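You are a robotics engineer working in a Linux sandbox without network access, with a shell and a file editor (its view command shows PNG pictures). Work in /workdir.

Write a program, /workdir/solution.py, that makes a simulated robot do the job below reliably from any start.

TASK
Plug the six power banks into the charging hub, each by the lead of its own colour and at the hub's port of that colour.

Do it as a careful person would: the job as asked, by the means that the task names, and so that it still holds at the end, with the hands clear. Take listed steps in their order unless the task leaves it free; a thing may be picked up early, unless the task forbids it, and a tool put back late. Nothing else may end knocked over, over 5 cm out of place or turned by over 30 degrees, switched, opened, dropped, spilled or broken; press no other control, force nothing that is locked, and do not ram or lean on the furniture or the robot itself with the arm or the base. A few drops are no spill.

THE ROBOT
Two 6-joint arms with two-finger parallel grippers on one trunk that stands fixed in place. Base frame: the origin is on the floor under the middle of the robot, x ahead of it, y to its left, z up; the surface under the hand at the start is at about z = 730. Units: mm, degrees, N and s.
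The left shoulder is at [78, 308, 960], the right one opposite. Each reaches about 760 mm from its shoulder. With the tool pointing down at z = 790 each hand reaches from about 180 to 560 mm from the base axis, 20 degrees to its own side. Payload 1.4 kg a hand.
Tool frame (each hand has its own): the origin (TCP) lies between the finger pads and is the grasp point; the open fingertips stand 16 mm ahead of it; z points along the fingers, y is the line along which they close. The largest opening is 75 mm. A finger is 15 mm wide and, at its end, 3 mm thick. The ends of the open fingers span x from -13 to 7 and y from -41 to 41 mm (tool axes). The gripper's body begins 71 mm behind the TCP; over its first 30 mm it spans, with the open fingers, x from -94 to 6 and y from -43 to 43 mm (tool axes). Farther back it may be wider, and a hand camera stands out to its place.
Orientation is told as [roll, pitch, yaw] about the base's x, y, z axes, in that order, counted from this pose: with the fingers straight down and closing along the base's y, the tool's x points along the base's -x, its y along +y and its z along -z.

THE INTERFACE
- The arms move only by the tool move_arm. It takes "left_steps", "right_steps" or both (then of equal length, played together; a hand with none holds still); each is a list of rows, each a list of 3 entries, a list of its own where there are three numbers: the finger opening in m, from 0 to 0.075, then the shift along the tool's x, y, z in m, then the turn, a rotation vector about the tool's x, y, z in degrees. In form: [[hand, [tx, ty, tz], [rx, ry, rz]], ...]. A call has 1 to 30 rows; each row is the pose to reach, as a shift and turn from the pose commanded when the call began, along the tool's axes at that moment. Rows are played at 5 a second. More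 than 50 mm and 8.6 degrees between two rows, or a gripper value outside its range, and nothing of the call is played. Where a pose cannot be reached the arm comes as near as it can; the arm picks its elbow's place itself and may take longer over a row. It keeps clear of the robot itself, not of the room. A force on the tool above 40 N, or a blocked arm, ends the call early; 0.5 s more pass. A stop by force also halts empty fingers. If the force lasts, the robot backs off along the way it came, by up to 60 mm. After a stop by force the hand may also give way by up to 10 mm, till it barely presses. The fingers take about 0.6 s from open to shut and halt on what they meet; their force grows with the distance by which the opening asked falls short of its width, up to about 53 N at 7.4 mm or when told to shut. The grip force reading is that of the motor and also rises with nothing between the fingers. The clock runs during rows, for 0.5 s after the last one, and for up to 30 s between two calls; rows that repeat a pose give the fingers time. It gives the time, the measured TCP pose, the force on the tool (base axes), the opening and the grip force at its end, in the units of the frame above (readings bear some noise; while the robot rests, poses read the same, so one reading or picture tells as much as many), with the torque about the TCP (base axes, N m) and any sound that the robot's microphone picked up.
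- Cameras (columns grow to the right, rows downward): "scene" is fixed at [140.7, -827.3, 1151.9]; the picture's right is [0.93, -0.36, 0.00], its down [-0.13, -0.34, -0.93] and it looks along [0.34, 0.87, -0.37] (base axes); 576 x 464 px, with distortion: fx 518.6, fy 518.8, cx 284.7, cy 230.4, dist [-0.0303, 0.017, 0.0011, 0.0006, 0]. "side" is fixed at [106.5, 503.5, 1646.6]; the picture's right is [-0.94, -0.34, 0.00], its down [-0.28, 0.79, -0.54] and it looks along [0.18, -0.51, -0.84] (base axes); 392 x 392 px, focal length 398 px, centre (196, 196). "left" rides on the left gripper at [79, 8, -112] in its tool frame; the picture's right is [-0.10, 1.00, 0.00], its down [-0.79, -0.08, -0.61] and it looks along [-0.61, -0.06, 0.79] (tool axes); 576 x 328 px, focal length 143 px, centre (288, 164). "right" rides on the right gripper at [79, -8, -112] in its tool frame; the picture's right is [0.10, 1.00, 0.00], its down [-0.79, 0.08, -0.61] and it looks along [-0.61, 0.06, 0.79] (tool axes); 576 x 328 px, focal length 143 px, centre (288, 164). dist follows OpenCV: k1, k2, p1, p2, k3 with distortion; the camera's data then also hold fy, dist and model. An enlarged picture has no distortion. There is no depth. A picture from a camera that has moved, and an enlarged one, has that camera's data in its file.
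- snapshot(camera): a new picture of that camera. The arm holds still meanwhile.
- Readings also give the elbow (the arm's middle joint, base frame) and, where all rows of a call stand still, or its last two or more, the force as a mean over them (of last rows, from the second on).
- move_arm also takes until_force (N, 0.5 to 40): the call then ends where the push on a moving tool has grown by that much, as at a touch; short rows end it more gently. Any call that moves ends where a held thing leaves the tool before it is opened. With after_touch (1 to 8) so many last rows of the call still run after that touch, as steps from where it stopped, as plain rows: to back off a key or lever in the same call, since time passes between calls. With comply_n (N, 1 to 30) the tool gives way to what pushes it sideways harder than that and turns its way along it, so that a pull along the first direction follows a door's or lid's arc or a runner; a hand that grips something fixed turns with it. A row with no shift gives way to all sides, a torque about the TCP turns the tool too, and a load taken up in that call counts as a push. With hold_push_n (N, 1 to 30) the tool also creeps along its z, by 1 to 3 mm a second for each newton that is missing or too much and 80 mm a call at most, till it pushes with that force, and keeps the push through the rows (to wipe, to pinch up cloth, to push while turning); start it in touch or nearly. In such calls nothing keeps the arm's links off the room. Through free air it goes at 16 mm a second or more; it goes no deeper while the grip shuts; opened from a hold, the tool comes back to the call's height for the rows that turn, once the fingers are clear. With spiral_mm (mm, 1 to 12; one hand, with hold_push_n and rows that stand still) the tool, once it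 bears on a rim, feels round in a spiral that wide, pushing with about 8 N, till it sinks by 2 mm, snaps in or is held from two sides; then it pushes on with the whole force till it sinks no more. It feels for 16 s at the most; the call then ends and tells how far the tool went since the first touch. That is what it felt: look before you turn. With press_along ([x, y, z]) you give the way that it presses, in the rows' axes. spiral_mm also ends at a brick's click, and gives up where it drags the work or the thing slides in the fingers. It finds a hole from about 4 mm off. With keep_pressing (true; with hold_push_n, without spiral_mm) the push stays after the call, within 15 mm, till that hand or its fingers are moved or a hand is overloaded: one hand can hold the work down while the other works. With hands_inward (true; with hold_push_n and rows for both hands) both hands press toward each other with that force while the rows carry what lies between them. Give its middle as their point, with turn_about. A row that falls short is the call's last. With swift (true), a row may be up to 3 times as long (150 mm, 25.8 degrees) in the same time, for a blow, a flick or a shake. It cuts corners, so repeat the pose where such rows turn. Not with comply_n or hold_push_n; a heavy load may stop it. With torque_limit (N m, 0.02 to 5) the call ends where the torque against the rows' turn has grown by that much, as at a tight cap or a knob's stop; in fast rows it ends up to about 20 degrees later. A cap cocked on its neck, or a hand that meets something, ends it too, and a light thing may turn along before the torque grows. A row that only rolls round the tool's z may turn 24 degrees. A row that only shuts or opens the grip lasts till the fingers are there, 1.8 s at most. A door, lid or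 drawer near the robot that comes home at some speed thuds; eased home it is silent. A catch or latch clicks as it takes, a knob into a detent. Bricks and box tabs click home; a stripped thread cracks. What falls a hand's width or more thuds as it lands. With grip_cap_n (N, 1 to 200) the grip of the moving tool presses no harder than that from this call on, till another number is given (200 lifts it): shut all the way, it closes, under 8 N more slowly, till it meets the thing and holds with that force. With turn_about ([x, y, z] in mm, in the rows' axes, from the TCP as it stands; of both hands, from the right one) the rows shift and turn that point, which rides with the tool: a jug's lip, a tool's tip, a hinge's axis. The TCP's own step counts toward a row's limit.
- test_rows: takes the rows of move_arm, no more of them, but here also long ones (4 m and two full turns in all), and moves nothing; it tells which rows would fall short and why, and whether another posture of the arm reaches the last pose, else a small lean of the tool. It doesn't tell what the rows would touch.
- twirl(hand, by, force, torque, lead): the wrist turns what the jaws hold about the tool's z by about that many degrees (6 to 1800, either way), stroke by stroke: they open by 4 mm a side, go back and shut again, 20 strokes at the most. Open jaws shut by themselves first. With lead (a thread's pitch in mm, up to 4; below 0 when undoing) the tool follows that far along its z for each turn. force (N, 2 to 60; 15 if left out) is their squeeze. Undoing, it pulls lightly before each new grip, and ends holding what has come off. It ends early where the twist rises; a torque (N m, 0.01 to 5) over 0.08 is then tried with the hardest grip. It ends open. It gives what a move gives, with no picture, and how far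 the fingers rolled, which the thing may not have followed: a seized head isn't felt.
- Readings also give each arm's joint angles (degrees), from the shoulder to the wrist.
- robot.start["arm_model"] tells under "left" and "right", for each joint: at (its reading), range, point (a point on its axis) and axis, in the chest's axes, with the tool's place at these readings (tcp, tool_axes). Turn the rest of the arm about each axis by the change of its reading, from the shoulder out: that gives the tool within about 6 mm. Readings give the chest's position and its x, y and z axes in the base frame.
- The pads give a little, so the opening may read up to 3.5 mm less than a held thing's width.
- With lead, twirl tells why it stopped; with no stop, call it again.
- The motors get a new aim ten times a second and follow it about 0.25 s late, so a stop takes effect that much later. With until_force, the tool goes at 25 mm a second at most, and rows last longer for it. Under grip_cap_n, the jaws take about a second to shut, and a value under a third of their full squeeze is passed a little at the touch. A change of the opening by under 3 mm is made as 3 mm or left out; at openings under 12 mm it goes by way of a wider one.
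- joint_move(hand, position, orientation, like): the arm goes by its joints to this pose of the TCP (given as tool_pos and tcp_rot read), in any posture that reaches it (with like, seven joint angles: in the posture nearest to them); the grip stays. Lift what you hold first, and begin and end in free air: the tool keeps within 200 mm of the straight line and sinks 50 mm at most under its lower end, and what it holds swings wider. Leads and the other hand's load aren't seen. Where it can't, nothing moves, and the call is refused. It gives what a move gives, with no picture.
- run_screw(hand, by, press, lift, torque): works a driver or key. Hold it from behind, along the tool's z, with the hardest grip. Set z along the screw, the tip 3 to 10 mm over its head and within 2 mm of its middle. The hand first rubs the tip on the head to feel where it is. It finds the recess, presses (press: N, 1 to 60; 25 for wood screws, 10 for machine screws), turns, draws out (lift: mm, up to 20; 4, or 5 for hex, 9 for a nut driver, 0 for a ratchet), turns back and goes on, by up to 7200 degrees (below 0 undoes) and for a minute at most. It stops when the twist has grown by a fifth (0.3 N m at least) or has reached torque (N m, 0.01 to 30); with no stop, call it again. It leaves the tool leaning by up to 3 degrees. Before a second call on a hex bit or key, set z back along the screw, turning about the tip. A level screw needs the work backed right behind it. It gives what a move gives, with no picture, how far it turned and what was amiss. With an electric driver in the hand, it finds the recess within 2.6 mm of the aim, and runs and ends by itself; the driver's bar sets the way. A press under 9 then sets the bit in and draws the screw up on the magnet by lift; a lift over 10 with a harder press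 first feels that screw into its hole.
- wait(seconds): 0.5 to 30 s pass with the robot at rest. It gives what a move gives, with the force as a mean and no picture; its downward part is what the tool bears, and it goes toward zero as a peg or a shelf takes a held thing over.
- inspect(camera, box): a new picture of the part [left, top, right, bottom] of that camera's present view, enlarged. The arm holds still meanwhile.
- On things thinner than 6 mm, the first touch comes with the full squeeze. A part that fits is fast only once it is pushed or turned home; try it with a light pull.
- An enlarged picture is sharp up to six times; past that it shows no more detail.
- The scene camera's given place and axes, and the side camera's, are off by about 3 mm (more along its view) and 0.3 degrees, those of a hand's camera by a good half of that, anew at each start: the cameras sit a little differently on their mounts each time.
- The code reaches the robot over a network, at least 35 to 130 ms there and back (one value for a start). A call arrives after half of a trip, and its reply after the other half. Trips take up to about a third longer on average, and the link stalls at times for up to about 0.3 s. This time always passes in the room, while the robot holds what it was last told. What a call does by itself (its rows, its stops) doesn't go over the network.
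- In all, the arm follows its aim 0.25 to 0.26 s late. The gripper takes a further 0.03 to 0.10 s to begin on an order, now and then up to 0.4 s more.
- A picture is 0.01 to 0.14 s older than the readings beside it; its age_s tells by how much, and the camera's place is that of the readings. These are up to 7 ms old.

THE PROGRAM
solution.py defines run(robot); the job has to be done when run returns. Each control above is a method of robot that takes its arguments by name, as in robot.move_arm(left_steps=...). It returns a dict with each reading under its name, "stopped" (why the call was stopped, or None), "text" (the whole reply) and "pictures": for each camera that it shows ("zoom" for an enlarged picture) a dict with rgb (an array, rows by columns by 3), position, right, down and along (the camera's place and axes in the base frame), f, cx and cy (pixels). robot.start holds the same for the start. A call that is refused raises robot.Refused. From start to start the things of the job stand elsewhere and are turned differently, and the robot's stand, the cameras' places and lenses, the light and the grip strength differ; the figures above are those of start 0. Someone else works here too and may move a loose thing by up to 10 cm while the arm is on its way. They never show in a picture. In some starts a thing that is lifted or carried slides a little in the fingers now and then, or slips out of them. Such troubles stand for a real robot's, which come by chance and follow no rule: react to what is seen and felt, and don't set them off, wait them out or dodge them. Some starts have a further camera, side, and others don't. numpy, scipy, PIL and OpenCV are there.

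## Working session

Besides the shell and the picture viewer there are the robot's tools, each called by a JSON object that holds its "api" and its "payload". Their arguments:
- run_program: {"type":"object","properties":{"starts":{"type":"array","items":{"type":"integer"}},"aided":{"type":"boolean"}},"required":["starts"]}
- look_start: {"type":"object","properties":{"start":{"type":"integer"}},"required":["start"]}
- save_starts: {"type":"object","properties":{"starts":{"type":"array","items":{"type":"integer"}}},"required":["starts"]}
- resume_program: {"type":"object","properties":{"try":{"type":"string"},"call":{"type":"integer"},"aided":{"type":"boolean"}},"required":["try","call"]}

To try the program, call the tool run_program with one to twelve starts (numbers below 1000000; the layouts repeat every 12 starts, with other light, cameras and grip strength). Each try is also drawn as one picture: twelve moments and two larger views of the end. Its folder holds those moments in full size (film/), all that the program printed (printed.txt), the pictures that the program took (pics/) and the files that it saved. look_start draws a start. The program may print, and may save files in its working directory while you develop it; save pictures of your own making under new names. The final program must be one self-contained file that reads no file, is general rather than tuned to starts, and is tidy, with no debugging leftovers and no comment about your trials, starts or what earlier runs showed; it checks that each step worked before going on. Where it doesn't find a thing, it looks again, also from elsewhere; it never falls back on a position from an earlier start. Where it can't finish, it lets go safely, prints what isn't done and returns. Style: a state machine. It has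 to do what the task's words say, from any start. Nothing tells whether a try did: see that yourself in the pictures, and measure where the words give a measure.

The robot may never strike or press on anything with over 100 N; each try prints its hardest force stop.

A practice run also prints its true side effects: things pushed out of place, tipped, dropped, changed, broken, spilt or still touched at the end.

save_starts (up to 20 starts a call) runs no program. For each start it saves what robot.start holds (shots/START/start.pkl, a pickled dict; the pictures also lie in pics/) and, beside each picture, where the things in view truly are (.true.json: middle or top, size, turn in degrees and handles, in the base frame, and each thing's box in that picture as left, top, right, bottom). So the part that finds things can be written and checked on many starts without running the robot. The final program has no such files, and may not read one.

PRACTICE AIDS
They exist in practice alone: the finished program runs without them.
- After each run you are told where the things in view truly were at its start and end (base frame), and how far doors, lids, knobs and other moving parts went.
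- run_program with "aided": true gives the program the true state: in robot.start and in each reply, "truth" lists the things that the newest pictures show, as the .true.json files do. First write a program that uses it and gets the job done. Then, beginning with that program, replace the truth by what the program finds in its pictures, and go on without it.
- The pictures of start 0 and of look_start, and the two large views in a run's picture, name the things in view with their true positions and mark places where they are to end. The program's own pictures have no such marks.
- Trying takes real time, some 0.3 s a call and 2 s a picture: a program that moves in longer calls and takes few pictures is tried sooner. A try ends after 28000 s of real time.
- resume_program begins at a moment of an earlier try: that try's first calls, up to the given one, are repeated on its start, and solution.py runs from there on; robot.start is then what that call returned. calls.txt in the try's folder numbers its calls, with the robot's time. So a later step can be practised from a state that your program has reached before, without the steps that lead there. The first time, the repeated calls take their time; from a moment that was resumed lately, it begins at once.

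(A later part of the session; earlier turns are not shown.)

```bash
cd /workdir && cat fitlib.py && cat t8.py && cat mkres.py && cat solution.py | tail -120
```

```text
def rounded_box(lo, hi, r):
    """Points on the corners of a box with rounded edges."""
    lo, hi = np.array(lo, float), np.array(hi, float)
    r = np.minimum(r, (hi - lo) / 2)
    a = np.radians([0, 22.5, 45, 67.5, 90])
    ball = np.array([[np.cos(u) * np.cos(v), np.sin(u) * np.cos(v), np.sin(v)] for u in a for v in a])
    if (r == 0).any():
        ball = np.zeros((5, 3)); ball[:, r > 0] = np.stack([np.cos(a), np.sin(a)], 1)
    signs = np.array(np.meshgrid(*[[-1, 1]] * 3)).reshape(3, -1).T
    return np.unique(((lo + hi) / 2 + signs[:, None] * ((hi - lo) / 2 - r + ball * r)).reshape(-1, 3).round(3), axis=0)

def tint(view, colour):
    """How strongly each pixel shows that colour."""
    if colour not in view.tints:
        if colour is None: view.tints[colour] = view.img.min(2)
        else:
            off = np.abs((view.hue - HUES[colour] + 180) % 360 - 180)
            half = (11, 11, 12, 35, 25, 25)[colour]
            view.tints[colour] = (np.maximum(view.chroma - 0.0 * view.img.max(2), 0) * np.clip((half - off) / 6 + 0.5, 0, 1)).astype(np.float32)
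    return view.tints[colour]

def outline(view, T, solid, spacing=1.5):
    """Points along the silhouette of a convex solid: in its own frame, in the picture, and outward normals."""
    c = carry(inv(view.T) @ T, solid)
    if c[:, 2].min() < 25: return None
    uv = c[:, :2] / c[:, 2:] * view.f + [view.cx, view.cy]
    h, w = view.kind.shape
    if uv[:, 0].max() < 0 or uv[:, 1].max() < 0 or uv[:, 0].min() > w or uv[:, 1].min() > h: return None
    k = cv2.convexHull(uv.astype(np.float32), returnPoints=False)[:, 0]
    k = np.r_[k, k[0]]
    run = np.r_[0, np.cumsum(np.linalg.norm(np.diff(uv[k], axis=0), axis=1))]
    step = max(spacing * view.f / c[:, 2].mean(), 2.0)
    s = np.arange(step / 2, run[-1], step)
    if len(s) < 4: return None
    i = np.searchsorted(run, s) - 1
    t = ((s - run[i]) / (run[i + 1] - run[i]))[:, None]
    a, b = k[i], k[i + 1]
    t = t / c[b, 2:] / (t / c[b, 2:] + (1 - t) / c[a, 2:])
    X = solid[a] + t * (solid[b] - solid[a])
    d = uv[b] - uv[a]
    n = np.stack([d[:, 1], -d[:, 0]], 1) / np.linalg.norm(d, axis=1, keepdims=True)
    return X, view.project(carry(T, X)), n, view.f / (c[a, 2] + t[:, 0] * (c[b, 2] - c[a, 2]))

def find_edges(view, part, T, reach):
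    """Measures the part's outline in the picture, within reach mm of where it should be."""
    got = outline(view, T, part['solid'])
    if got is None: return None
    X, uv, n, scale = got
    keep = part['keep'](X) if 'keep' in part else np.ones(len(X), bool)
    span = int(max(2, np.ceil(reach * scale.mean())))
    side = int(np.clip(round(0.5 * scale.mean()), 2, 3))
    s = np.arange(-span - side - 1, span + side + 2)
    h, w = view.kind.shape
    keep &= (uv > 5).all(1) & (uv < [w - 6, h - 6]).all(1)
    if not keep.any(): return None
    X, uv, n, scale = X[keep], uv[keep], n[keep], scale[keep]
    along = np.stack([-n[:, 1], n[:, 0]], 1)
    P = (uv[:, None] + s[:, None] * n[:, None] * part.get('sign', 1))
    img = tint(view, part['colour'])
    prof = sum(cv2.remap(img, (P + o * along[:, None]).astype(np.float32), None, cv2.INTER_LINEAR, borderMode=cv2.BORDER_REPLICATE) for o in (-1, 0, 1)) / 3
    m = len(s); mid = np.arange(side + 1, m - side - 1)
    if part['colour'] is None:
        far = max(2, int(round(1.1 * scale.mean())))
        g = prof
        low = np.maximum(prof[:, np.clip(mid - far, 0, m - 1)], prof[:, np.clip(mid + far, 0, m - 1)])
        g = cv2.GaussianBlur(prof, (0, 1), max(0.6, 0.25 * scale.mean()))
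        good = g[:, mid] - low > 5 + 0.08 * low
    else:
        g = np.zeros_like(prof); g[:, 1:-1] = prof[:, :-2] - prof[:, 2:]
        inner, outer = prof[:, mid - side], prof[:, mid + side]
        good = (inner - outer > 14) & (outer < 0.55 * inner)
    good &= (g[:, mid] >= g[:, mid - 1]) & (g[:, mid] > g[:, mid + 1])
    j = mid[np.where(good, np.abs(s[mid]), 1e3).argmin(1)]
    r = np.arange(len(X)); ok = good.any(1)
    a, b, c = g[r, j - 1], g[r, j], g[r, j + 1]
    off = (s[j] + np.clip(0.5 * (a - c) / np.minimum(a - 2 * b + c, -1e-3), -0.6, 0.6)) * part.get('sign', 1)
    return dict(view=view, part=part, X=X[ok], n=n[ok], at=(uv + off[:, None] * n)[ok], scale=scale[ok], tried=len(X))

def misfit(edges, T):
    return np.concatenate([((e['view'].project(carry(T, e['X'])) - e['at']) * e['n']).sum(1) for e in edges])

def fit(views, parts, place, sigma, reaches=(4, 3, 2, 1, 0.7), x=None):
    """Finds the numbers x (about 0, within sigma) for which the parts at place(x) match the pictures."""
    sigma = np.asarray(sigma, float); x = np.zeros(len(sigma)) if x is None else x
    for reach in reaches:
        T = place(x)
        edges = [e for v in views for p in parts if (e := find_edges(v, p, T, reach)) and len(e['X'])]
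        if not edges: return x, [], np.zeros(0)
        scale = np.concatenate([e['scale'] for e in edges])
        r0 = misfit(edges, T)
        J = np.stack([(misfit(edges, place(x + d * 0.02 * sigma)) - r0) / 0.02 for d in np.eye(len(x))], 1)
        dx = np.zeros(len(x))
        for soft in (0.6, 0.4, 0.25, 0.25):
            r = r0 + J @ dx
            w = 1 / (1 + (r / np.maximum(soft * reach * scale, 0.4)) ** 2) ** 2 / 0.8 ** 2
            dx = np.linalg.solve((J.T * w) @ J + np.eye(len(x)), -(J.T * w) @ r0 - x / sigma)
        x = x + dx * sigma
    return x, edges, r0 + J @ dx

def draw(view, T, parts, edges, scale=2):
    im = cv2.resize(view.rgb, None, fx=scale, fy=scale, interpolation=cv2.INTER_CUBIC)
    P = lambda u: tuple(int(round(v)) for v in (u + 0.5) * scale - 0.5)
    for p in parts:
        got = outline(view, T, p['solid'], 0.5)
        if got:
            for u in got[1]: cv2.circle(im, P(u), 0, (255, 255, 255), -1)
    for e in edges:
        if e['view'] is view:
            for u, r in zip(e['at'], misfit([e], T)): cv2.circle(im, P(u), 2, (0, 255, 255) if abs(r) < 0.8 else (255, 0, 255), -1)
    return im[::-1, ::-1]
from t7 import *
for v in V: v.T=pose([0,0,0.95])@v.T
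bo=[0,3,2,4,1,5]
def station():
    P=[]
    for y,c in zip(PORT_Y,order):
        P.append(dict(solid=rounded_box([0,y-12.27,5.06],[0,y+12.27,18.52],4.3),colour=c))
        P.append(dict(solid=rounded_box([5.4,y-12.25,54.85],[24.65,y+12.25,54.85],4.3),colour=c))
        P.append(dict(solid=rounded_box([0,y-6.9,29.7],[0,y+6.9,36.3],0.2),colour=None))
    for y,c in zip(BANK_Y,bo):
        P.append(dict(solid=rounded_box([0,y-5.65,30.2],[0,y+5.65,35.8],0.2),colour=c,sign=-1))
        P.append(dict(solid=rounded_box([0,y-11.5,21.5],[94,y+11.5,44.5],2.5),colour=c,keep=lambda X:(X[:,2]>34)|(X[:,0]<1.5)))
    return P
if __name__=='__main__':
    log=pickle.load(open('runs/007_start0/log.pkl','rb'))
    P=station(); ims=[]; VV=[]
    for i in (7,10,12,15,16,17,18,19,20):
        L=log[i]; v=View(L['pic']); v.T=pose([0,0,0.95])@L['T']
        t0=time.time()
        c=v.T[:3,3]
        place=lambda x:pose(x[:3])@pose(c,turn(x[3:]))@pose(-c)
        x,E,r=fit([v],P,place,[3,3,3,.7,.7,.7])
        print(i,x,len(r),np.median(abs(r)) if len(r) else 0,time.time()-t0)
        v.T=inv(place(x))@v.T; VV.append(v)
        if i in(7,17,18,19): ims.append(draw(v,np.eye(4),P,E))
    Image.fromarray(np.vstack([np.hstack(ims[:2]),np.hstack(ims[2:])])).save('v/m.png')
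import pickle,base64,sys,zlib
S=pickle.load(open('shots/0/start.pkl','rb'))
st=pickle.load(open('runs/007_start0/st.pkl','rb'))
S['pictures']={k:S['pictures'][k] for k in('left','right')}
for p in S['pictures'].values(): p['rgb']=p['rgb'][::6,::6].copy()
blob=base64.b64encode(zlib.compress(pickle.dumps((S,st)))).decode()
print(open('core.py').read())
print(f'''
BLOB="{blob}"
def resume(robot):
    import base64,zlib
    np.set_printoptions(suppress=True,linewidth=170)
    S,(held,station,dqr,dql,colours)=pickle.loads(zlib.decompress(base64.b64decode(BLOB)))
    now=robot.start; robot.start=S
    rig=Rig(robot); rig.station=station; rig.colours=colours
    rig.hands['right'].dq=dqr; rig.hands['left'].dq=dql; rig.hands['right'].gap=0
    rig.state=robot.wait(seconds=0.5)
    return rig,held
def show(h,held,r):
    P=h.true()@held
    print('tip',carry(P,[25,0,0]).round(1),angles(P).round(1),'F',h.get('ft_force'),h.get('wrist_torque'),h.get('finger_gap'),r['t'],r['stopped'],{{k:v for k,v in r.items() if not k.startswith(('left_','right_','chest','right joints')) and k not in('text','pictures','t','stopped','truth')}})
''')
            if d[1] <= abs(d[0]) * 1.5 or col[a] == col[b]: continue
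            for n in range(2, 6):
                s = 36 * n / np.linalg.norm(d)
                if not 0.8 < s < 1.25: continue
                for i in range(6 - n):
                    # the camera's height is rescaled so that the two blobs lie n ports apart
                    R = euler(yaw=np.degrees(np.arctan2(d[0], d[1])))
                    T = pose(LABELS[i] + R @ (view.T[:3, 3] - G[a]) * s, R @ view.T[:3, :3])
                    scale = view.f / np.linalg.norm(LABELS[i] - T[:3, 3])
                    D = np.linalg.norm(view.project(LABELS, T)[:, None] - uv, axis=2) / scale
                    j = D.argmin(1); hit = D.min(1) < 8
                    both = hit[:6] & hit[6:]
                    score = hit.sum() + (both & (col[j[:6]] == col[j[6:]])).sum() - 3 * (both & (col[j[:6]] != col[j[6:]])).sum() - D.min(1)[hit].mean() / 8
                    if score > best[0]: best = (score, T, np.nonzero(hit)[0], j[hit])
    return best

class Rig:
    def __init__(self, robot):
        self.robot, self.state = robot, robot.start
        self.station = pose([0, 0, 730.0]); self.log = []; self.tag = ''
        self.hands = {s: Hand(self, s) for s in ('left', 'right')}
        self.seen = []
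    def calibrate(self):
        hands = list(self.hands.values())
        def res(v):
            self.station = pose(v[:3], euler(yaw=v[3])); out = [v[4:] / 2, [(v[2] - 730) / 3]]
            for view, X, uv in self.seen:
                dq = v[4:].reshape(2, 6)[hands.index(view.hand)]
                out.append(((view.project(X, view.hand.fix(view.q, dq) @ view.read) - uv) / view.f * 400).ravel())
            return np.concatenate(out)
        s = least_squares(res, np.r_[self.station[:3, 3], angles(self.station)[2], hands[0].dq, hands[1].dq], loss='soft_l1')
        res(s.x); hands[0].dq, hands[1].dq = s.x[4:].reshape(2, 6)
        print('calib', s.x.round(2), np.abs(s.fun[13:]).mean().round(2))
    def sight(self, view):
        blobs = view.blobs(); best = match_labels(view, blobs) if len(blobs) > 5 else (0,)
        if best[0] < 9: print('no hub', best[0]); return False
        _, T, ks, js = best
        if not self.seen:
            S = self.station @ view.T @ inv(T); self.station = pose([S[0, 3], S[1, 3], 730], euler(yaw=angles(S)[2]))
            self.colours = {k % 6: blobs[j][0] for k, j in zip(ks, js)}
        self.seen.append((view, LABELS[ks], np.array([blobs[j][1] for j in js])))
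        return True
    def refine(self, view, sigma=0.5):
        hand = view.hand; blobs = view.blobs(); X = []; uv = []
        for k, L in enumerate(LABELS):
            scale = view.f / np.linalg.norm(L - view.T[:3, 3])
            for c, u, a in blobs:
                if c == self.colours[k % 6] and np.linalg.norm(view.project(L) - u) < 7 * scale: X.append(L); uv.append(u)
        if len(X) < 3: print('few labels', len(X)); return
        before = hand.true()
        f = lambda dq: np.r_[((view.project(np.array(X), hand.fix(view.q, dq) @ view.read) - uv) / 0.15).ravel(), (dq - hand.dq) / sigma]
        s = least_squares(f, hand.dq, loss='cauchy', f_scale=2, x_scale=1.0) if False else least_squares(f, least_squares(f, hand.dq, loss='soft_l1').x, loss='cauchy', f_scale=2)
        hand.dq = s.x; view.T = hand.fix(view.q) @ view.read; self.log[-1]['T'] = view.T
        print('refine', len(X), 'med', np.median(np.abs(s.fun[:-6]) * .15).round(2), 'moved', (hand.true()[:3, 3] - before[:3, 3]).round(2), 'dq', hand.dq.round(2))
    def survey(self):
        for side, sg in (('right', -1), ('left', 1)):
            h = self.hands[side]
            if not self.seen:
                h.go(tool([440, -80, 150], 35)); self.sight(h.look([530, 0, 20], 1.6)); self.calibrate()
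            for p, tilt, yaw in (([-70, sg * 60, 120], 35, 0), ([-90, sg * 200, 130], 25, -sg * 20), ([-60, sg * 20, 90], 40, sg * 15)):
                h.go(tool(p, tilt, yaw)); self.sight(h.look([0, 0, 25], 2))
            self.calibrate()
            h.go(inv(self.station) @ tool([330, sg * 400, 930], 10))


BLOB="eJyUvHdwHGeeJdg9Zqd3pqe7ZVpSt0SK3hOEJ0h470F4lEN577333vsCUPAeBAHQk6D3orym1T1m53Zud/Ym4iIm7mJnLy5i/9i9jbuXBaq3zezGHOJT6quszKz6Xr73fu9XqpLzj3L/Lf69wp8teyL6JxqtQqnkcbN90T/S8ozaLGnlD773Pe3FA8VFxX8q5fG1DK1CIWUoFZqLB6ilVZVFF84cKC+tIP51ofJ80YXxNwdxlAy1AqdRi4sqzxw4W1xUcgaXKH3zNDEUag4Pz+Op8sIBe9vKN0cY1CIN8VpqlY5XuEpxGXGB4sKm7LvLiOQCnpohYCkvHjhf8d0bfLP3zQvglfd2ixUiufYASy6Q8oj3fra0vOj8mQMVRRVvrltSXELMz5cSb/hCMTEnjql481o8KVthwHnEYTi6rOQCsaSS0tJSYtFqkUD4W9CUlV8oLLykqqxwvcoqYmlvDvsNcCoKqy4tvIfvnv89dIqLCosv+e6A3wEHBxXvXaHkt6/zu/D81u5f4/Pd/t8B6M0CzxNvvwAQbnbVGeJCeDNVhdURh3z3Yr/Gp6KMIMPZUrCBQLW0pJQ4iCPkabQHgI1IK1LI9+5oYU0ENoX3vHcEy1h4cWrJm1u9t6Azb44v+d0d3+0dH89Gv6/Ntn/vzV/0z3+Lq9nx7In2BtV/5BN/7Q3m+TeTeH0Z8ceL/vA3WVs4uv4fCk+VtT+9nyf+ptvrP9+b8N5c/LvbVDj86d++Oeq/T95cgBd96/cYvfcK8/cG/g/f/nu/ftO/3sOL/vh3+J1tbxh8treyt36P5Nn2+jfv8c2Tv3knCy/1rOrW3mIa3nvzUr9+zQYy881k8NgbVEYX9/Y8q3IWJrzob0hgD0pyw5uTNP/X3mobMh++AedHv62FveN1f7t32DP+//3mjcRbvsLf1wDzt0Sxh8zfv3lzT99A/uu3++vL//Pg1//qzU37DhBe9O3fl8zeOVnzf2i/+q6lvd77ZvLfX+Mnv6uf34D/7d8X0W/Q7u3fl9IeAGU/e4NTye+sqL1h5Lt7M/irN5NR/ps78eYsXvTPfkNkexfk1BTwa3+mvP7mOun/VDgLEP222ArH/3eOfUfnhvh3y/0N6RHHFu7Af/pdnvwand++2u8e99tP/95xPF70B0oRR6tT47WIevNHBLMKsx/8+v1G35PrZEpTEYOjUPOKZDqpVsRSq1mmbPSHDDWPo5BrtGodR5vNZKN/XDgyG/0TOXfvkEy2+3u+bPP32dlAdjB7ovv73X/oywqLo3/M1ZqUPOKUP+BXZUPBvWf/MPr9mmxfX1/X/4u/wqb7e9osO9T8QQHK/yxqKNyR/2pumCZA+w/Jhiyejv5x4W5kheeEpcSrCct/87VqcPbTH82WLd/erf9Xb79b//rv/qn+0H/7z7q/n3XVF87+I67CIP+fnDz9gw/n6Sf/sV6+8v1Hf/z27ad7J//D3sl/zJIq5IL/ydkUbvW/vxT7h/qHx3/8Z3fWN5+eupj+0tHxj08LZ3+fDyaz9tQV/QOOEY/U3/vukQmPuHuKx8sIeAwNjGUicPoPftj5IPqHagH7n3nV893M7j8MZIUXon+gK/lNWK3/HKxNf1/7ve+JBVypWCDicfhsOofN4LDpPDaDSScx6JRx6ug4ZYwyNkwiD48M9Y8MXhru7+vv7R64RIze7s7e7o6ujra+zo6O9pbWlqbW5qaOlub25obmxvrCaKitvVBRXlxSfPbsyRNHjx4+euTQiaOHjx89dPr4sdKS0zUXKy6eL7twvrS++nztxfN11ZV1F8qvzMY388ErC8lrS5mbq9ndzZlrK+l72wt3tuZ2t+dvbeavzMR2FpPX1qauzCU255PbS+krs7GtmejlmejGbGx1Mrycc0+GLRszkZWp0GzKtZ6PXJ6Nr+bDy5PBy3OxhVzwylx8bSq4ng9u5ANX5mIb05HlST8mO0vZzYV00GW4f2vrsxePluYnnt7fEvG5Ah6by2ZyAQuDyqRTaeQxOo00TiNTSaMUyvDY6NDo0MDQQB/wGejrweRSb1d/b09fb1d3V1tnW3NXZ2t7W2NLU0NrU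11rc31TfW1j3cWGuqrmhurG+ot11efrq6tqL1bWVFU0VBMg1NdW1V2sqLlQUV1VVnuhrL6msPMiDjvfUFO5MZtYn/Jv5MM7C8mdpfSttdz2fPzezvytjfy15dzdrdkr8/Fry5md5ez2UmprMb2znFvOYXXR9dnoOiCaic5EbQsZ9+pUZDbmWM75NucSwGd9Oro66V/Meuezvs15wBVcyXnWpyNbC8nVKT/2bEyHt5fTk3HP0mzu+aNbL5/df3h7/dWjq4CFw6SDLQCHxaAyaJRx2tg4dYxCGh4bGRzq7+nubOtobexoqW9prG1pqGlrrmsHDk01GO0twKSmuam6pbEGaLQ21bfUX8RhmGPbVH+xse5CY21VY+15YgLQaqqAVT2wOl9+obJ8o< truncated 24104 characters >zLATCA8F5U08ZsYgvxsQEDKY4oepwrrKmV8tkrCHaE9gX0Ucp4KuRZXKmQX52fH4CKiw0OI2AhOXRGPWsyqyAYEmmryGsszufTi5ro8Ab2YRyvg0coaa/MJ0UFpJGxp/uM9+ziTXbY2outvyJfTKuLxkeNqVVIcnpyQUFueWVaQXJJLTkskVJTnY+PD45J853pS981Z2TEfJYX/tKEwuJURVpZ+Jz/uVmORj4f/w0hSGBg1MQ2HSYmCbpeQDjkhpoFR292m1GkVLA29qhYlGbIsjgrxRsRrVcraVS1g12rwYm6TXNikFRTQS2Mh2TbV51Mq8oBRcHdQneVQ0Lmc6louFCCAi8OScpuYwqpyPpvRIuS0gCfXV7EpFcAfGY/ZUZ4Ovi2TQDvcLJfy5EKWkEvlNdZyaJWF2eSwgIDQYL84XHSAr2eAt3tEkHdEsA8JG5pMis5Mxuemx+emJyQTY+KJsREhfvsrE7sr48bBTsuEYXXevGefPbFNOjfmNuyLh6tzNWXpZUWpOY8Ty0pyKyoLMHER0YkR2MTQEwurOuMnVWkf1GTeSw77KA37cU6cW3GyVyzeM5wIRhRNIONIaTHEdDwxI5aQEtvVqYY43dOuadfIlVJBp7YFEp1EwFVKBFCytQqRVimFZkoh5m6NFtaVpNXXlji63CtLUqHvRmVIwoEug9HYUF9H4XOhoWDQqBDzaE0ZKRCNBBBscjIYlCouvUYuaoK0oCjKFnFZACyKSVxGh5zTLuVopWytmMmpr6JVFVIr88ODAsIDfUMCfOqri9j1ZWxqOaUit6GmpDQ/I/8xuTgvIz4GG+LvvWMd3bZB2ZooLmU+8Eu69zC8oa66pjS/PDcrGxedk4Avyk6vLS+prSyqqiyKJxOj4sNxSZG/OJC2MnzU9PutDferMr7wvP1OSeon5RkPm0pBaNhIUkhUQhgpKzY2PRafgcVnxrZp5JBwdK0KaCs6VIquVlWHpiUqLLBVKYVcrVWI1VC25EL4xOUCdn1VSX1NyaA8AzIGJBloPEXCJhq9Ef+kpa6morGeklNAbaJTRVWlrLqqZma9qrIcCjq1srSxskTGZwkbqntyI6AEIDOXNHerue0tHNeQaHwJn6oQMWR8mrSZImDVCJrqCnPS/Xw9fX08cWEBTEoho64EoKsrflJdmltekFmYk9rf3tIuYUqZNfGk1Aeesbk+EYqQkMLbH5M/+pPETz4kfvxTzL0vKuqehDzxuxd757bf5zGEyChIgwkhw6pigzxRy8BmxXw+o0tuodxnFtwqSf6igxU4JMNgYn3xqTiXBeFj0gk5xRkd7ar2VjnICCKxtkWCjwoLCfBrETVDTwoWAfFGrYAFnpDTyGHSoF1i0tHXEUxabXp6Ap1aGxFXl5hVWVKUF5HGq60oq68qHwx+xKBWsrMy+oIeNdRXGWuSxyuxQuhni8mjlSRgEZytSyNsl3E6lJxOGa9T2dwub26TsbRSlkJIl/KoPFaVgFnFoVWw6sqC/LwD/bwCfL0ep8YxqeUNVYX06oLq4ieBAYlabiO/tkTEqt0uyR2OCOE/uFVz+6OUD94nffgTGacuMPfRQ/J9D+K9zKSgmrICWl15bBIOlxSNJWNwiZEkcnhCerS5LWdIEtjW+IBfcZ+S86BfEK7nhUTFh6FHPtNjcWk4KGeQW+TQHUBKY1BjMWFhwb6B/o9YNCq1toLRUCvgNPA5rPq6SgoatvFJWVFBeXF+dUVJTXnBk6wUPCaitqosJzsjNS0rI7u6tryY3UjhMmppdbVNpTlCWhWroa6vMHKYks6F3pZNF3NBZczeDnGfVtit4Xe2sDUyllrM0MrY8FuDxj6lSpupYnaNGHyJUcWhlvAaq+BFisUF+HsF+ftEhPlXleaw6ko4tNrxAd2cazDqEo8HUq/7woe3Wbjw/ESC78N7ESGP2lW8isoUStRnOYGf06uKeRw6j0fLLUzLyEsClAh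pMfh0XFwWAZ8YquWntjb6NOZ+0cZ4lPs4mJCKw5KxuBQcLg1DyiQp5cIOlfhxWrJrwEC/8ADf8CD/vs7WrraOrvaWrLTkspLCwpiArpxQEsadmuuLx8ZmJmY8zkjNyCSnJRMxEWHo//JlkAtzHjfQaoEwQCpaXVUDpZJJr2mogz/RV83QcynArkUclbRJB4RRcDuUzRopGruyTcJCA8NKWEp+g5RL4THKuYwKXmOFmFPDqisGZTXTypro5U3Ukoqix76PPPx9vNATfBqJTiVMIkZT86jZkXlpEYlyLo1ZW0om4jxuf9qc4iehFrWIGziNNQ3UKvRvAdRKOqUCfS3DZaplQvQ9g4gLemnVyHUdio5Wua5VplaKFTKekN9YWVeUU5SZnpdMTMZl5qQRYzH42CgSHhsS4O3v54WJCCmu74kv76kuy4/BRsYR8QF+/iFBgX4BPj6ebh4eHm4P3D0fuqWnJqQmwUERYeEBEUXhnh4Py4sL2iEbyEUa1G40cxgUZgNAVE6tLuUwqXxOg5jboBYhHWkBDRFdKaCrxAxQFqzUSJhAIQWfJkYDOtUJmNVCZhW/sYpdX9JIKWqiltKrihprCpn1ZQ01RcH+j7bsk7v2iaONeV6hoIRQkxWTtueYsU0NLZj7D8Z7rFTinL5V39Fi1GuHelRQQ5vo1Q2UKja6noq6qmJabXlzIxXsAtpA1BezG9GXM5JmhZivkUFhEkAeVsqRsRBiImMxkURcJNhyqL9XAKiWEF1co4gpaIPWkoCLjsVhRqtJ2oLo7KSAuoKAqJCwMN+wkEC/FHJcWkpcAlTbiKCY8FBfHx8cNprLoqkE9b3N9wY7+U0SalxRbL9OpSrMNnVrIDihoQXFEJ7paIw4QWOrBLBqbOFRW6XMG4jQwHoAmqBRzq9H4+sCPtQSAbOSVVfKqCtiUUoaawuaaMWw4NxaPNmcP92xnUAXv2WB8Hy8boFe9Whr7nDHsr00tWUZW10YnR7WDXRIAKjJoc65sR6zobO/U6HTCHraZLBg0rd1t8t6tVKtrNnYix6Q7FCKe9sVanlzi4idHB8bi43AR0fgsVGx0SEBj7yDAx+FBnjnRPtVVkPH2F9fVx6DC0tNjicFe2dE+pRkhrDL/IkYfDGhihQWSk4kZqYkpCfHxURHRYQGRkeGBgf7Z6XG94mDtgfc+HXRQVW+cUIcszJfH+A+FOojb67XiFgqEQNkpeDXt4qZKmFjuwIkxupoAblxO1vAqNltLRxglEbGBrnJuLVCNpSzKm5DFYdSzKKVcBsqmZQiekXe6c7i+f7y2Y71dHfpBH5vLZ7vWo93Fs537Bf7S0cbs0dr8zu28cWxPsv44OaiaWdpasc2tTJrXJzoX50f3V2e3FiaWJ4bts8N2qaH7LOmDevYjn18dWHEMTdinR5KJMXGE7Gk2Gg0AwIuChcVGujrFejrGejrPZgfUFVa0a1foVaWxUSH56STsdHh0VGhCXgs/BkdERQaHEjAY8nxsSlJcY9TkhJJMeEhQZBbQgP960pTVvQ+9h5iAMErU5iYVk4s+OwDczyug0eT8erlAjTeplrU2NbChrLVpRHolFz4fIe6W4Z08oE2aX+7ZLBT3qsR6lTNHfLmVilLhcaXY0g4dRI2VcpG4+yBEfEZlZfH9ouDpWdHaydb8ycInKXTbcvJtuV013a0Ne9il+V4bfZwdeZwbfZ003q6bnHCDuuwafZ0a+F0e3FnZXJvdXpvbeZ423K5v3S5bz/anIfzwEJ6UlwiCYtmf8BFx0SFRkcEB6GhoqBAPAry9xaw0HiYbCZktmpKeVFdWR76n2iEaGxkaFREcESIfyiIK5FITiCmJZMykhPSyXGxMZHAH2xUKC4y8GSmPiM7lsCJKeFmZt29Nfo4qY1SrJawwIfb5Cy1jInGtFTzB3VSU59yVK816TUmvXLS0GbWq0d61cP6FlOP0qhXDuikA12KgTZxf6sUkpJWxNRKmBoRU95MgX7t8mjl6tBxtmu93LNd7TuAPJfoZbs6Wj7ZWLzcs59uzF0fLp+B+nYWzvZssAnQO9+zX2whDK/2l88P7Eib25anxytnO7bzQ/vTo5WTLSuzviqJFEOKjYojYOIIeHx0lJ/nAz9v95BAHyBPsL/H4tjApKF7ztw/N9qzNGe0jA8Y9eqedpmYR2c3VNKqS6rL8hopZQmEmFQyASw6JR6fGIeLCAuOCAsCGuIiw6oYBfnijIrHKSZMSHtRlpxH61TwgA+9bWg4dxPgoFdPGjpnTd1Txq750b5ZU8/saNfcSM/EYNtov3q8v3Wsv9XUpxrVa4x9yuFuZX+HpL9L2qPm9aiauxQgQObV4crFgf360AGviz371aH98mDpYt92sWcFAgAgQJKTncXLA6AZ3LXldM8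KujvbhX2WEVt2bGc7S89P1q4OHKd7tuvDFRDsxZ5tyzYJokiOgzvCx0GpxkX5e7nd/eJTT/d7EHuC0fAduP3VmQ2rectm3l6a3HPMOhbHHAtm+7xpwdw3Y+oeN3UN6lRDfWpcdCQ5gZAGLk0mpSbF4zFR2IhQTGQwJioEExmKGnYuU9xM17fJjL3KmWHdwrjeNjU4O9ptmey3jOoBjVlzr21Mjz6FyUH052jPzFDHzIhu2tQ9MYQmUxgfbB3p1UwbOsx92qEu6XBXi6FDrG8X9rYKr48cL52rF3tLIK6n+yuwcLm3dI6EZjvfXTzbt8Ia2OfiCABZuTpYvthbuThcBqoAkuf7S1eHq5eHK8C662M41nZ9sHJ9tALQATIkAhpZAj0MhUZlx2KjQmLBnzFhRCxyIRwuPC+L3EgpV0s45gHdhm16C2rBknl3ZWptcdQ+M2yfMaEyOtEfg4kgxxPSEkhp8aA1QkoCMSI0ICoyJDI8ODoiBPx+bkS/MN6/OD6wvjC6bTFDOd6wjC1PD6zOGRwLJvvssHVCb5vpB9CsY/r5MTQfx4K5d2a0a97cMzeqmxnuAqzGhzpG+9qmjV1jAyDAVkO3vB8g6hCf71nRoOv7y1eHS+ged5aeHqIR7C+Pls+2red7S8CuKxdET52OqwN070CVF6ebQDag2fWhHWC5OFgEWIBvFzu2y8OleHxkfCyGAIaMDYvDYRJio/ExUVGhQWGB/pFhgd4e7pGhQQF+j9zd77k9uO15/96dO7fc7t56eP+OdcK4Y5/atE5sL0+uzJuWpg2LU4NQ8JLjYhPA3MOCU5KIqSlx0eGB0WGBmEjgTxCshHKwuzK565g8WJtyzA+tLpo25kdXZgcd80Y7YDLVb50wLE0NLqKZSnotE32zI7qF0e5pI1Coc2YY1AcQdU4Y2oByk4b2meGOsQHNWD9UYcVwd8vNLcPnfnmw/Px8/enh6rPD1afHq6AUIMb1gf3F6cazw5Wro5VnJytPj9eeHgBbbMfgwNsABRQ+pCZkODvWiwPb+b71CvA8cCQSMQGPvHDYMGxkWHiwv/v9e253b9+9+/mtTz9BRMKEYcJDoyHvhQZgI0LCgv2x0WGRIQHrC+NQK7eWJqAIbtjGLJOGxenhkCAfbGQwAYtJJOLi47C4KLQ/ZG8MeuwuYNs2sQP728zri6Nw1LrVvLpgtE8aLGM9tqkBy3ifdbJ/frR3Dghj6loc7ZkGZRm7FxBzuhAypo4po25qSDdv7poydEwZ2ufGIb20w8Koy8afnmxcHy0/czouD9aeOlefOVefH69dHYEdrTw7Xntxsv7ybB0Z1AGIC2xqGWkN9HW0/AJ2Ply+AI8CswJr2p2HBfD5q4Olp0eOmZG++3duETDhiQQceIWXpzuJgIGAFxkaiI/FYCPDY6LCcVGQFYMjQv1BbpCloyICDzZtxzuLW/bxdYt5zWJemR+aH9OHBPhGhfr7ennEYMJDoDEJCcJGhuCgikUEAwL7K5Pw2rVNbFlHN63GjXmTY3rIMTdsndIvjOkXJ3rmRnrBlMBhJuDeTWjelokhwKRz2tQ5PqAF85k16maMuvmRrmnjm2Vg1+SQDiAaG9Q+A2I4gSFAmFUA4dnRKjDq2f7yS+f6s2NkJsCiF6frl0d2KFVn+/YXTsdz5+pT5OrLJzuWq91loNPFoR1AhtJ2AfzZW7lCal3OSCb88L13MBFBuOjwGCyYanhUJBqFw9vTzdPNDY+JjEEDLkHf7OnnA23E3Vu3PvnJj3/83ve/jwaj+PADtwf3Hj647wdhwPdRoN8jf++HgT5eoQF+wQG+UPpBbYZu9e7KBLjNmsW0ZTVvzI+AuDat5uXpQdu4fhbN9dO/NDM0b+4F4UwMdY4NdUwYOqZNXUCYGbMeVk4PdgAC0yCuwVYIwECwiYG2yeGOBXPXtEln7teah1pfnQJJtl6crp3tgkxWn56svzhZe36yDrXpGoh0YH9+vPrcufISdkM2bgcozg9Rtrk+st/UfSh8z51rsD+IC+h0BXQC3watHdiTSfhAfx9cTERyPDEejyXERGGiASHfjPQkQAw4A5zCRIUDnWLRhFmRYDHRYUFgLLCAvCU0ODI0AEw4Ej005Y4engrwh94WGDnYqdyyjm/bRvasU5uLI+A/awvGjYWRlWnjMshqog/yKpBhcaR7DsAx6CaHdZMjuqFuldlFJOAPrBw3tM6ACxk7ZgE0AzLn2WGo/l0AESxMGyEVtL+42Hzh3DjfswGRoFS9Ott8drb+/HztudNxjaqV/erY8fJ4HUh1eey4PnU8c64BNy52Xb59tPIcuAe4oWk1Vq6hwB1CNFoEOwLfBs8HgwIrTiTGYMKCoDUANYWhQUugBX0U7O8NKdHrkRvwx/3BvUeeDwM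e+dy7/bmX2z0/b+idPW9+e7g/QMOdeXvCJrf7tz3d7kSGBamlLMjn6xZ4ocl0Ni2jG5bRtTnj6tzw2vywbaof8LGM9domB6CmL5h6wHymR3TmAc2kocOkR5OwAE+AUdNDnZCOzIbWSYMWiIRaJ1PXvKlrFs3I1jln7pkxd704c1w7HS9PVl+gCWg2nh07XgBhzjZenm/A3V0frz47WQfRXRyBstYACqSjAzBqUBCAsIIKPfx5gGo9EOx0e/5q33q5s3S+vXi+s3i6bV2eHq6rLCDGYoN8vIEPH/3sZ7c//+zhw9tobIF7d6BZgEb+888/uXf7FkjM/f79h273k5MSPv30Y7c7t93u3/W4jx5iRU/9ut/zcL/v5+UeEey7Oju8OmfcsJjBnPeXJ7etkKDGV+eNazPgPCMrM0MWM9Spflfm6Z4agvLdNYk4o0PIoPysHdG3Qh0f0WvHDW0Twx2j/drJQS141KheNWlsGwf+jOgmB9vgPK/OthEmJ2tQqkAmry42np2sfXm+8fxkA+waEHtxvAaOjShxvHaNqtgalH5U6/eXQHcQCa4RkZZfnUHtW7pC6IH6UEN3tjl3CVrbsVhmjSlJpJystABf708+/plrwqOP737xudvtL1LI8UH+vj/9yY9+9P4PP/nkw08//ig40C8rNc7d7fb77/0A3OjjD3/m7naXFIMJCfL/9GcfhAT43Lv72ZZtbG1+BAnKMrK5NA6/1xeGoZo7IPDMDK/MGpYmBqyTevv04OKEHvx2egQ8p33c0A6uC+Zs7FUN6zVmvWa0TzUGEEGK1mtcs0RpQWtjBvQbdgOCWcz6V2A4oKBTsJ3112e7z8/W/sU12NH69bHj2akDqtWzs1XgEmjHlYvAscGRoN6tPoNCtruE5HZgP92zINM+sl+iOATSs14fIq8+3Vg437U8TosnEzFp8YRkUiw4CUjlodsX/j5eAT4+oL6IiMCf/smPPrv18e1bn3m73YuFtiHYz8vjwc14QXdvfwZMA9cixmA93O4/8nyQmhQLOnKJy7y5aN4CfGyj64umtXnj+qJxeWZobW7IPm2wTg3YZwwLkJaNXeODHeOD7eODoClEFRd/NIYuhbFbOdKnAhcaQS2GCjgGBDMbATE11DUL0G+kGz7u1xfbP7/agzz8/Gj9+fE6gANsAeE8dWECOoIG7cUJSA/0tQ6gPTsBGwc0HCgZQuU6sENeeg7UOnZcOVegxJ/tWJ6erEAOv9xfREVw34baOhSqY+Jx0dBDxcVEQzSKwYaHBvoE+0M75un18L6Ph/vDh/c8HgAI7p4P74cF+QX4PwoL9oWcAw0pHheJuvuwgLVF09bSGHBmywKZZ2QPumMoYXPGTesopKDV+SGAxTo2YDF3W8Z7Z0Z6ZtBcbJ0zoz1Tw1C/INVoTL2ARqtBJzf1KEZ7VcYehalXM9anhqZsHE1GphztQ5OOTQ61Q67++dXOy7O1l2dbL842Xp1uPD+FarUObSl4L4gO1TLnOrAI6PT6Yuc5wAK8cgKAsBva/ylKg+DDK1DmXC69fL2//Ay1qMtXKA4tIgYCRGhyMTu0Eq5+nIDHRRDxUY/TycWFOY8zUgExApSxsEAfb08vj/sebnfvfPEJKBE6/fAQf1xEOCEmIjE2GlrTzaWJzYVRyNhrC8Mbi+A/Lv5YzFsWRCFwHgBnecYA+QeiMlQlKzS/Iz0Lk/qZYahibeN9bZD6hrqVSGI9yiFIyH1qY5cSGq6hTrmxS2XqlcMmyM9Tw2jSQ6AWZBX49MFjwV0hG4PKniOeOJ6fAjLLz4ESrnYDGgowHyQxYAswZ9+GgDqGEr8Ecru+yUggrv0bidku4bVvu9yxnO1B94qOOt+xgPTIpJjURFJGWjyAU5SfXV2WX1L0JCudHA/6wUSEh4X4P/L09fF2u3/r3u1P79z+/MHdLyBjY6KBPxE7rnlC123j20tje8tT27YxSDv79slNG8o/awujILpd+yTkQ2i+ACvbdD/U+kXUcPVBPZoe7ho3aIE55n71YJfMNSmb0tArB3GN9KpMfWpDTwv0+4hj/ZrRfhW0GBPDbSjenKyhYg2pGMoThBmo49BlOJd/frn984ttQOzF+RaoD4I0iPEZsmso65AbrQDgs33by9PV62NI1GBWYNegtRWoZU8P7eBRV4c2oA3K3nvWazTXmB32TE+OLy3KycvOrC4rqKkoKsp5kp2WnECKweNRjxYa7O/n4+Xt8eDBg3sP7t165OVGwEbGxUTurUzvLI/t2CAQjgMae8uTByvTkA9BZVvQXCwYAZxN6wiUNvDndevI0qTeNjFgA382dFjM/bOm7rGB1kkw527kycZOpUmvgfZquFtl1LUM96qNvQpjvxJIBYqbgP6rTwt5AHIjVCJUlY5Xvzz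benqIMg8gdn2w9OpkAyIQuPcvnu5CzYJ8+Bqtgb4VRWVwm5fna08RGssQBoCBT/dR+QN7hxO+OIFmFmGFviQ5hNy4BBheIA9fBl51qQT5OemFOZnV5SXU6orayuLM1CTEn6gIKPfBAY9AZq5hPO6iQRi8HqSR4483FvcdU4DD/vL0/srEzvLErnX8YG1mxz4GEG1CCnJMbNnNm/OmHeRFQwCXbdqwPA2FzABtKUToaZT3dOP9bROD7SO9aEJDE/hzLwJkpE9p1IHQFMauFmTdfcrxoVbYEwo91LIXYD7OlS8vtl6dbcGnDHeBGisQCyRGCEXOzZcnIDrHKyDSGfABWIHCEgjt9eUONLNfnm+CRwG8z0CPh46r4+UX59CYAA/Bl+xAy+dHyLJgn4ujJQANnB+kWpKbVVzwhFJZSqutKC3JS0t1PUCPiY4KDwGF+Xm7+/p6eru7QZnz8XJj0csPV6f37ADO2MHqNPoy0zF5uDa155jaXjLvrIzvLo1t28b3UVAc2YRQZB9xLBpXXc27ZUK/gGYU7Zsa6pwaboWEA7UezRfZqzToWoZ0suEeNShrQCcf6gFw1KO9Gij3IDHYx6xXmftbQQ5AD4QJFKwD2+tzqFPLL05Wr47AWByQf15fbkMvBqwAXr08W3Xl6pUv0YSPCJlXaJ4+x+Wh4+J4Cbj0DPUaAOD6FYoBEAzWoPeHs8HJIRq5atmyc8NS8CSzvDiPTkVDdlcU52WmJyW5JjTGRgaFBvmjuQ693KHEu7vfgxhAxIafbMzvb8zurU4erM8ew/LKpHNj4XhtBri055i+6cK2YXl5CnS3ZjXv2MchIK0uGq0zBstk/8JE//xI7+Rw55RBN23oHDO0mfqUIz2gKeXIgBpUZgLEBtugZpl7NSP96qFehRmVe4iL6itX8/4cys2h/QXUbrjBE1TBYQ3o5UtoNyAlnkIPAk0Z+ooDFl6dQ71DtR7qF3T6T0E+wJkjOBBCOJR+2GcdTvLiaPnLs40r9KUZqHUNlYBTyJkOhYhdWvSkoiyX00ChUStKCx9npiSSCDhcVHg4GjrSD/Tl5f7A0/2u+8N7IDEo8c419N348fqscxP9Pt6eP96Y2Vua2FsZP1qd27VPHTim9x0zm9bxneVJQGnTOgYVf2nKYBnvhypvGdeDRaPvvobaITkPgbiQz2iGe1pQCupSDfdrTHq1sQe6jFazvtXUrwazQt+79qpfOh1Qo1GkcQGC6ATxGMhzuvrzy03QC3Dg5fkm8AoZtROQWX99tQ2xEKB4CW0IigRr0JA+O0WzZAKjnjpRegQdvTpHW9EXJihMQjOCPgIgZ2nBk6K8TEp1KRvwqSuHEo/0RcDhsejpeehE0WSZnm7eHtCIuXs8vBce6ne6ZT3eWjhBrznn2tzRxuzB6syBY+5gZepwbdaFyeSuAylub2kSyINcaHYYbHx5fsQ60b9o1kMSnkaTz3aYB1rRsJwD6pH+VhDRUJfS1KeBRsPUo4UUNALlvlc1NdI9Ntg2NdQxZdB8ebp2hazVAZi8vty8dtXuq13rqzPUZfziavvVySp8+i6DAjVtgmMjPUKzdr4FyACeL1ESuPniaAVQvXaiygWC/fIU+flT1MMuA/fgLQBS0GNJfnZpcQ6TXsukVNfXlefnZKanJSbgY3GYMPT4fKC/v7eHr4+7DxqBwcPLwy08wBcUfYr+ccR2tmU93Jg52V44XJ09XJk83lw4WJ8/WJveWwWtTe2tTu2vTQKddlCAHF0Fl4Zefqx/YaxvdqQbsjF0o/CaGGof6G4xD2hRcu5tRXHRFQ5v4qIZBYC28aE2M6LQzUP0/O73q5uZlcymOgrD9ST9OwwK9eaZ+u9V8wzlBh/yCWbrrK/M5/dk0mc+fw9LvuTvvPkhk4qrf916fzeHTMp5s4lUMHWz6QQj+XPyyidSSvcPmqtZ9RR0KtfZapRvjqXc7ElxrS14e8Zy5f9Z+9X7vF1wrSV99e6UX/1TZyj4J/elkr62b/nba3j7bnCV7CY6i/f2KklZb49rPnlzP4nccPRzc9rcbjSIwCsyiZt4s/DNK/yWzcW5rlPB5t++eRc2w7XfzWbe9Aj8jJJJEu2b0zS96xqs4Gaz4D+8WSvtda0FHF5+/eiFN2slby+iuuxmM6X7nWoRnfv2Hv8RumTnb792lc5/c6L5iGXsIRP/5sOxX/F//z+/eRP/+OhvbP6Wo79l81driV/tx88wVb77e8PN0dk1mb/4nfV/kJ1ax+OfaDO/Syb+5g9BKf9x8T7c47tcBr2O4rrLzpsfSvf3ebVsF5dJnL9+i+3EG5gejLjWULrf5zU1MSqrRZSvEHqLB9nJfuFbMXHnfbIz5weH351lBd9cxtu1b9+dTHxzPTc38fYq364lO7+6yq8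PXkHrd11Z+I/ffFyhBpdyvqay/I03fMn55ZuFgvqVTyR/ngJHfXFz9bTB/7/1RRv7h8o6+SPK2rv5gE6aC24+oG9e27dsrk19s5m9/ebjbRJ8TTqirhv8Tuo93gDZdPdr0pH85c1BJxTNm82Uv/z60YNvj/7szcmr35ycQpv/o6IifkNUf/oXh78sae0gE/+W+MlHPzj83v+dqP75o79t89u1X+3nFPz23Z7d/esbutIp/r88r/6YTFS+VdfbK6fQVr6mJtqqCw3+n72Bmvpf3oD18M3utPV/qB9i8s0bkZ1v3uTmHd+uJX6135u3/tYL4vP5Pv94AJN30t9pM9Cw3d+jYgydHTdrv0/DZ2Vlpf0Bfly/0r8DZa8zQfkq/lfzz9Z+7Qz9tCeqhaomSh8F/C3vvV85sy0PX9SO/cnJ+0mCLmyskvhvX5fFL/3hN0Q2/orx03IOsepnc+9Kdv/O+ffeSaWj7/2K+FvR6au/eBnu/JH+0+VP13/tzJl4eXn1edhbYfyRn9+6hn75Y3fw7+H6nn7U+i9J//03xF81/9Xz5YBZ4tsjH1z+TYOXm5L0Zr3z7X5vNiv/s5V5XdlZcfL273/4vv/rr/+u5l1q2//j9b3b6rq6kPc+0Az/Wv4b58jD9177Nv0Z8eyXBRHyxR+RiHdfZ75+/bfO7iKZ419/8C7pP1VaGPXDPyH982fbYnVGWbF/IBL+iqVN7/oN8Xf/ai5U+PQl8X/q/53jd3G/c/7Xrd934v/qt86I/d9zasLfdZ0NGWcgmH1tNaO62TDo+tjp3/KxJ/zw7f0Z2mAv2On3tP+W8MPvfmPlOzcrv/eNld+5Wfn9b6z8wc3Kd76x8ns3K3/wjZXf5fNgIeh/AxGQhbI="
def resume(robot):
    import base64,zlib
    np.set_printoptions(suppress=True,linewidth=170)
    S,(held,station,dqr,dql,colours)=pickle.loads(zlib.decompress(base64.b64decode(BLOB)))
    now=robot.start; robot.start=S
    rig=Rig(robot); rig.station=station; rig.colours=colours
    rig.hands['right'].dq=dqr; rig.hands['left'].dq=dql; rig.hands['right'].gap=0
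    rig.state=robot.wait(seconds=0.5)
    return rig,held
def show(h,held,r):
    P=h.true()@held
    print('tip',carry(P,[25,0,0]).round(1),angles(P).round(1),'F',h.get('ft_force'),h.get('wrist_torque'),h.get('finger_gap'),r['t'],r['stopped'],{k:v for k,v in r.items() if not k.startswith(('left_','right_','chest','right joints')) and k not in('text','pictures','t','stopped','truth')})

def torques(h,F=None,M=None):
    T,ax,pt=h.chain.forward(h.q())
    if F is None:
        k='mean force' if h.side+'_mean force' in h.rig.state else 'ft_force'
        F=h.get(k); M=h.get('wrist_torque')
    return np.cross(ax,T[:3,3]-pt)@F/1000+ax@M
def run(robot):
    rig,held=resume(robot); h=rig.hands['right']; l=rig.hands['left']
    K=np.radians(np.array([80,80,80,15,15,15.]))
    cmd=h.q()-torques(h)/K
    Tc=h.chain.forward(cmd)[0]
    data=[]
    def to(qc,**kw):
        nonlocal Tc,cmd
        D=inv(Tc)@h.chain.forward(qc)[0]; d,rv=D[:3,3],turn_of(D[:3,:3])
        n=3
        rows=[[h.gap/1000,list(d*min(k,n)/n/1000),list(rv*min(k,n)/n)] for k in range(1,n+4)]
        r=h.play(rows,**kw); Tc=Tc@D; cmd=qc
        show(h,held,r); print('    ',(cmd-h.q()).round(1),torques(h).round(2))
        data.append((cmd-h.q(),torques(h)))
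        return r
    slack=cmd-h.q()
    P=lambda x:pose([x-25,-54,32])@inv(held)
    def qs(x): return h.chain.solve(rig.station@P(x),h.q()+h.dq)[0]-h.dq
    for x in (-4,0,3):
        to(qs(x)+slack)
    h.look([-10,-54,32],6)
    for F in (2,4,6,8,11,14,18,22,26):
        x=carry(h.true()@held,[25,0,0])[0]
        T,ax,pt=h.chain.forward(h.q()+h.dq); P0=rig.station@h.true()@held
        tip=carry(P0,[25,0,0])
        r=to(qs(x)+slack+np.cross(ax,tip-pt)@(rig.station[:3,0]*F)/1000/K)
        if F in(8,14,26): h.look([-10,-54,32],6)
        if r['stopped']: break
    pickle.dump(data,open('k.pkl','wb'))
    A=np.array([d[0] for d in data[2:]]);B=np.array([d[1] for d in data[2:]])
    print('K',[round(-np.degrees(np.polyfit(A[:,j],B[:,j],1)[0]),1) for j in range(6)])
    if not r['stopped']: to(qs(11))
    rig.refine(h.look([0,-54,30],2.2)); show(h,held,r)
    l.go(pose([25,0,0])@l.true(),gap=0)
    l.look([-10,-54,32],6)
```

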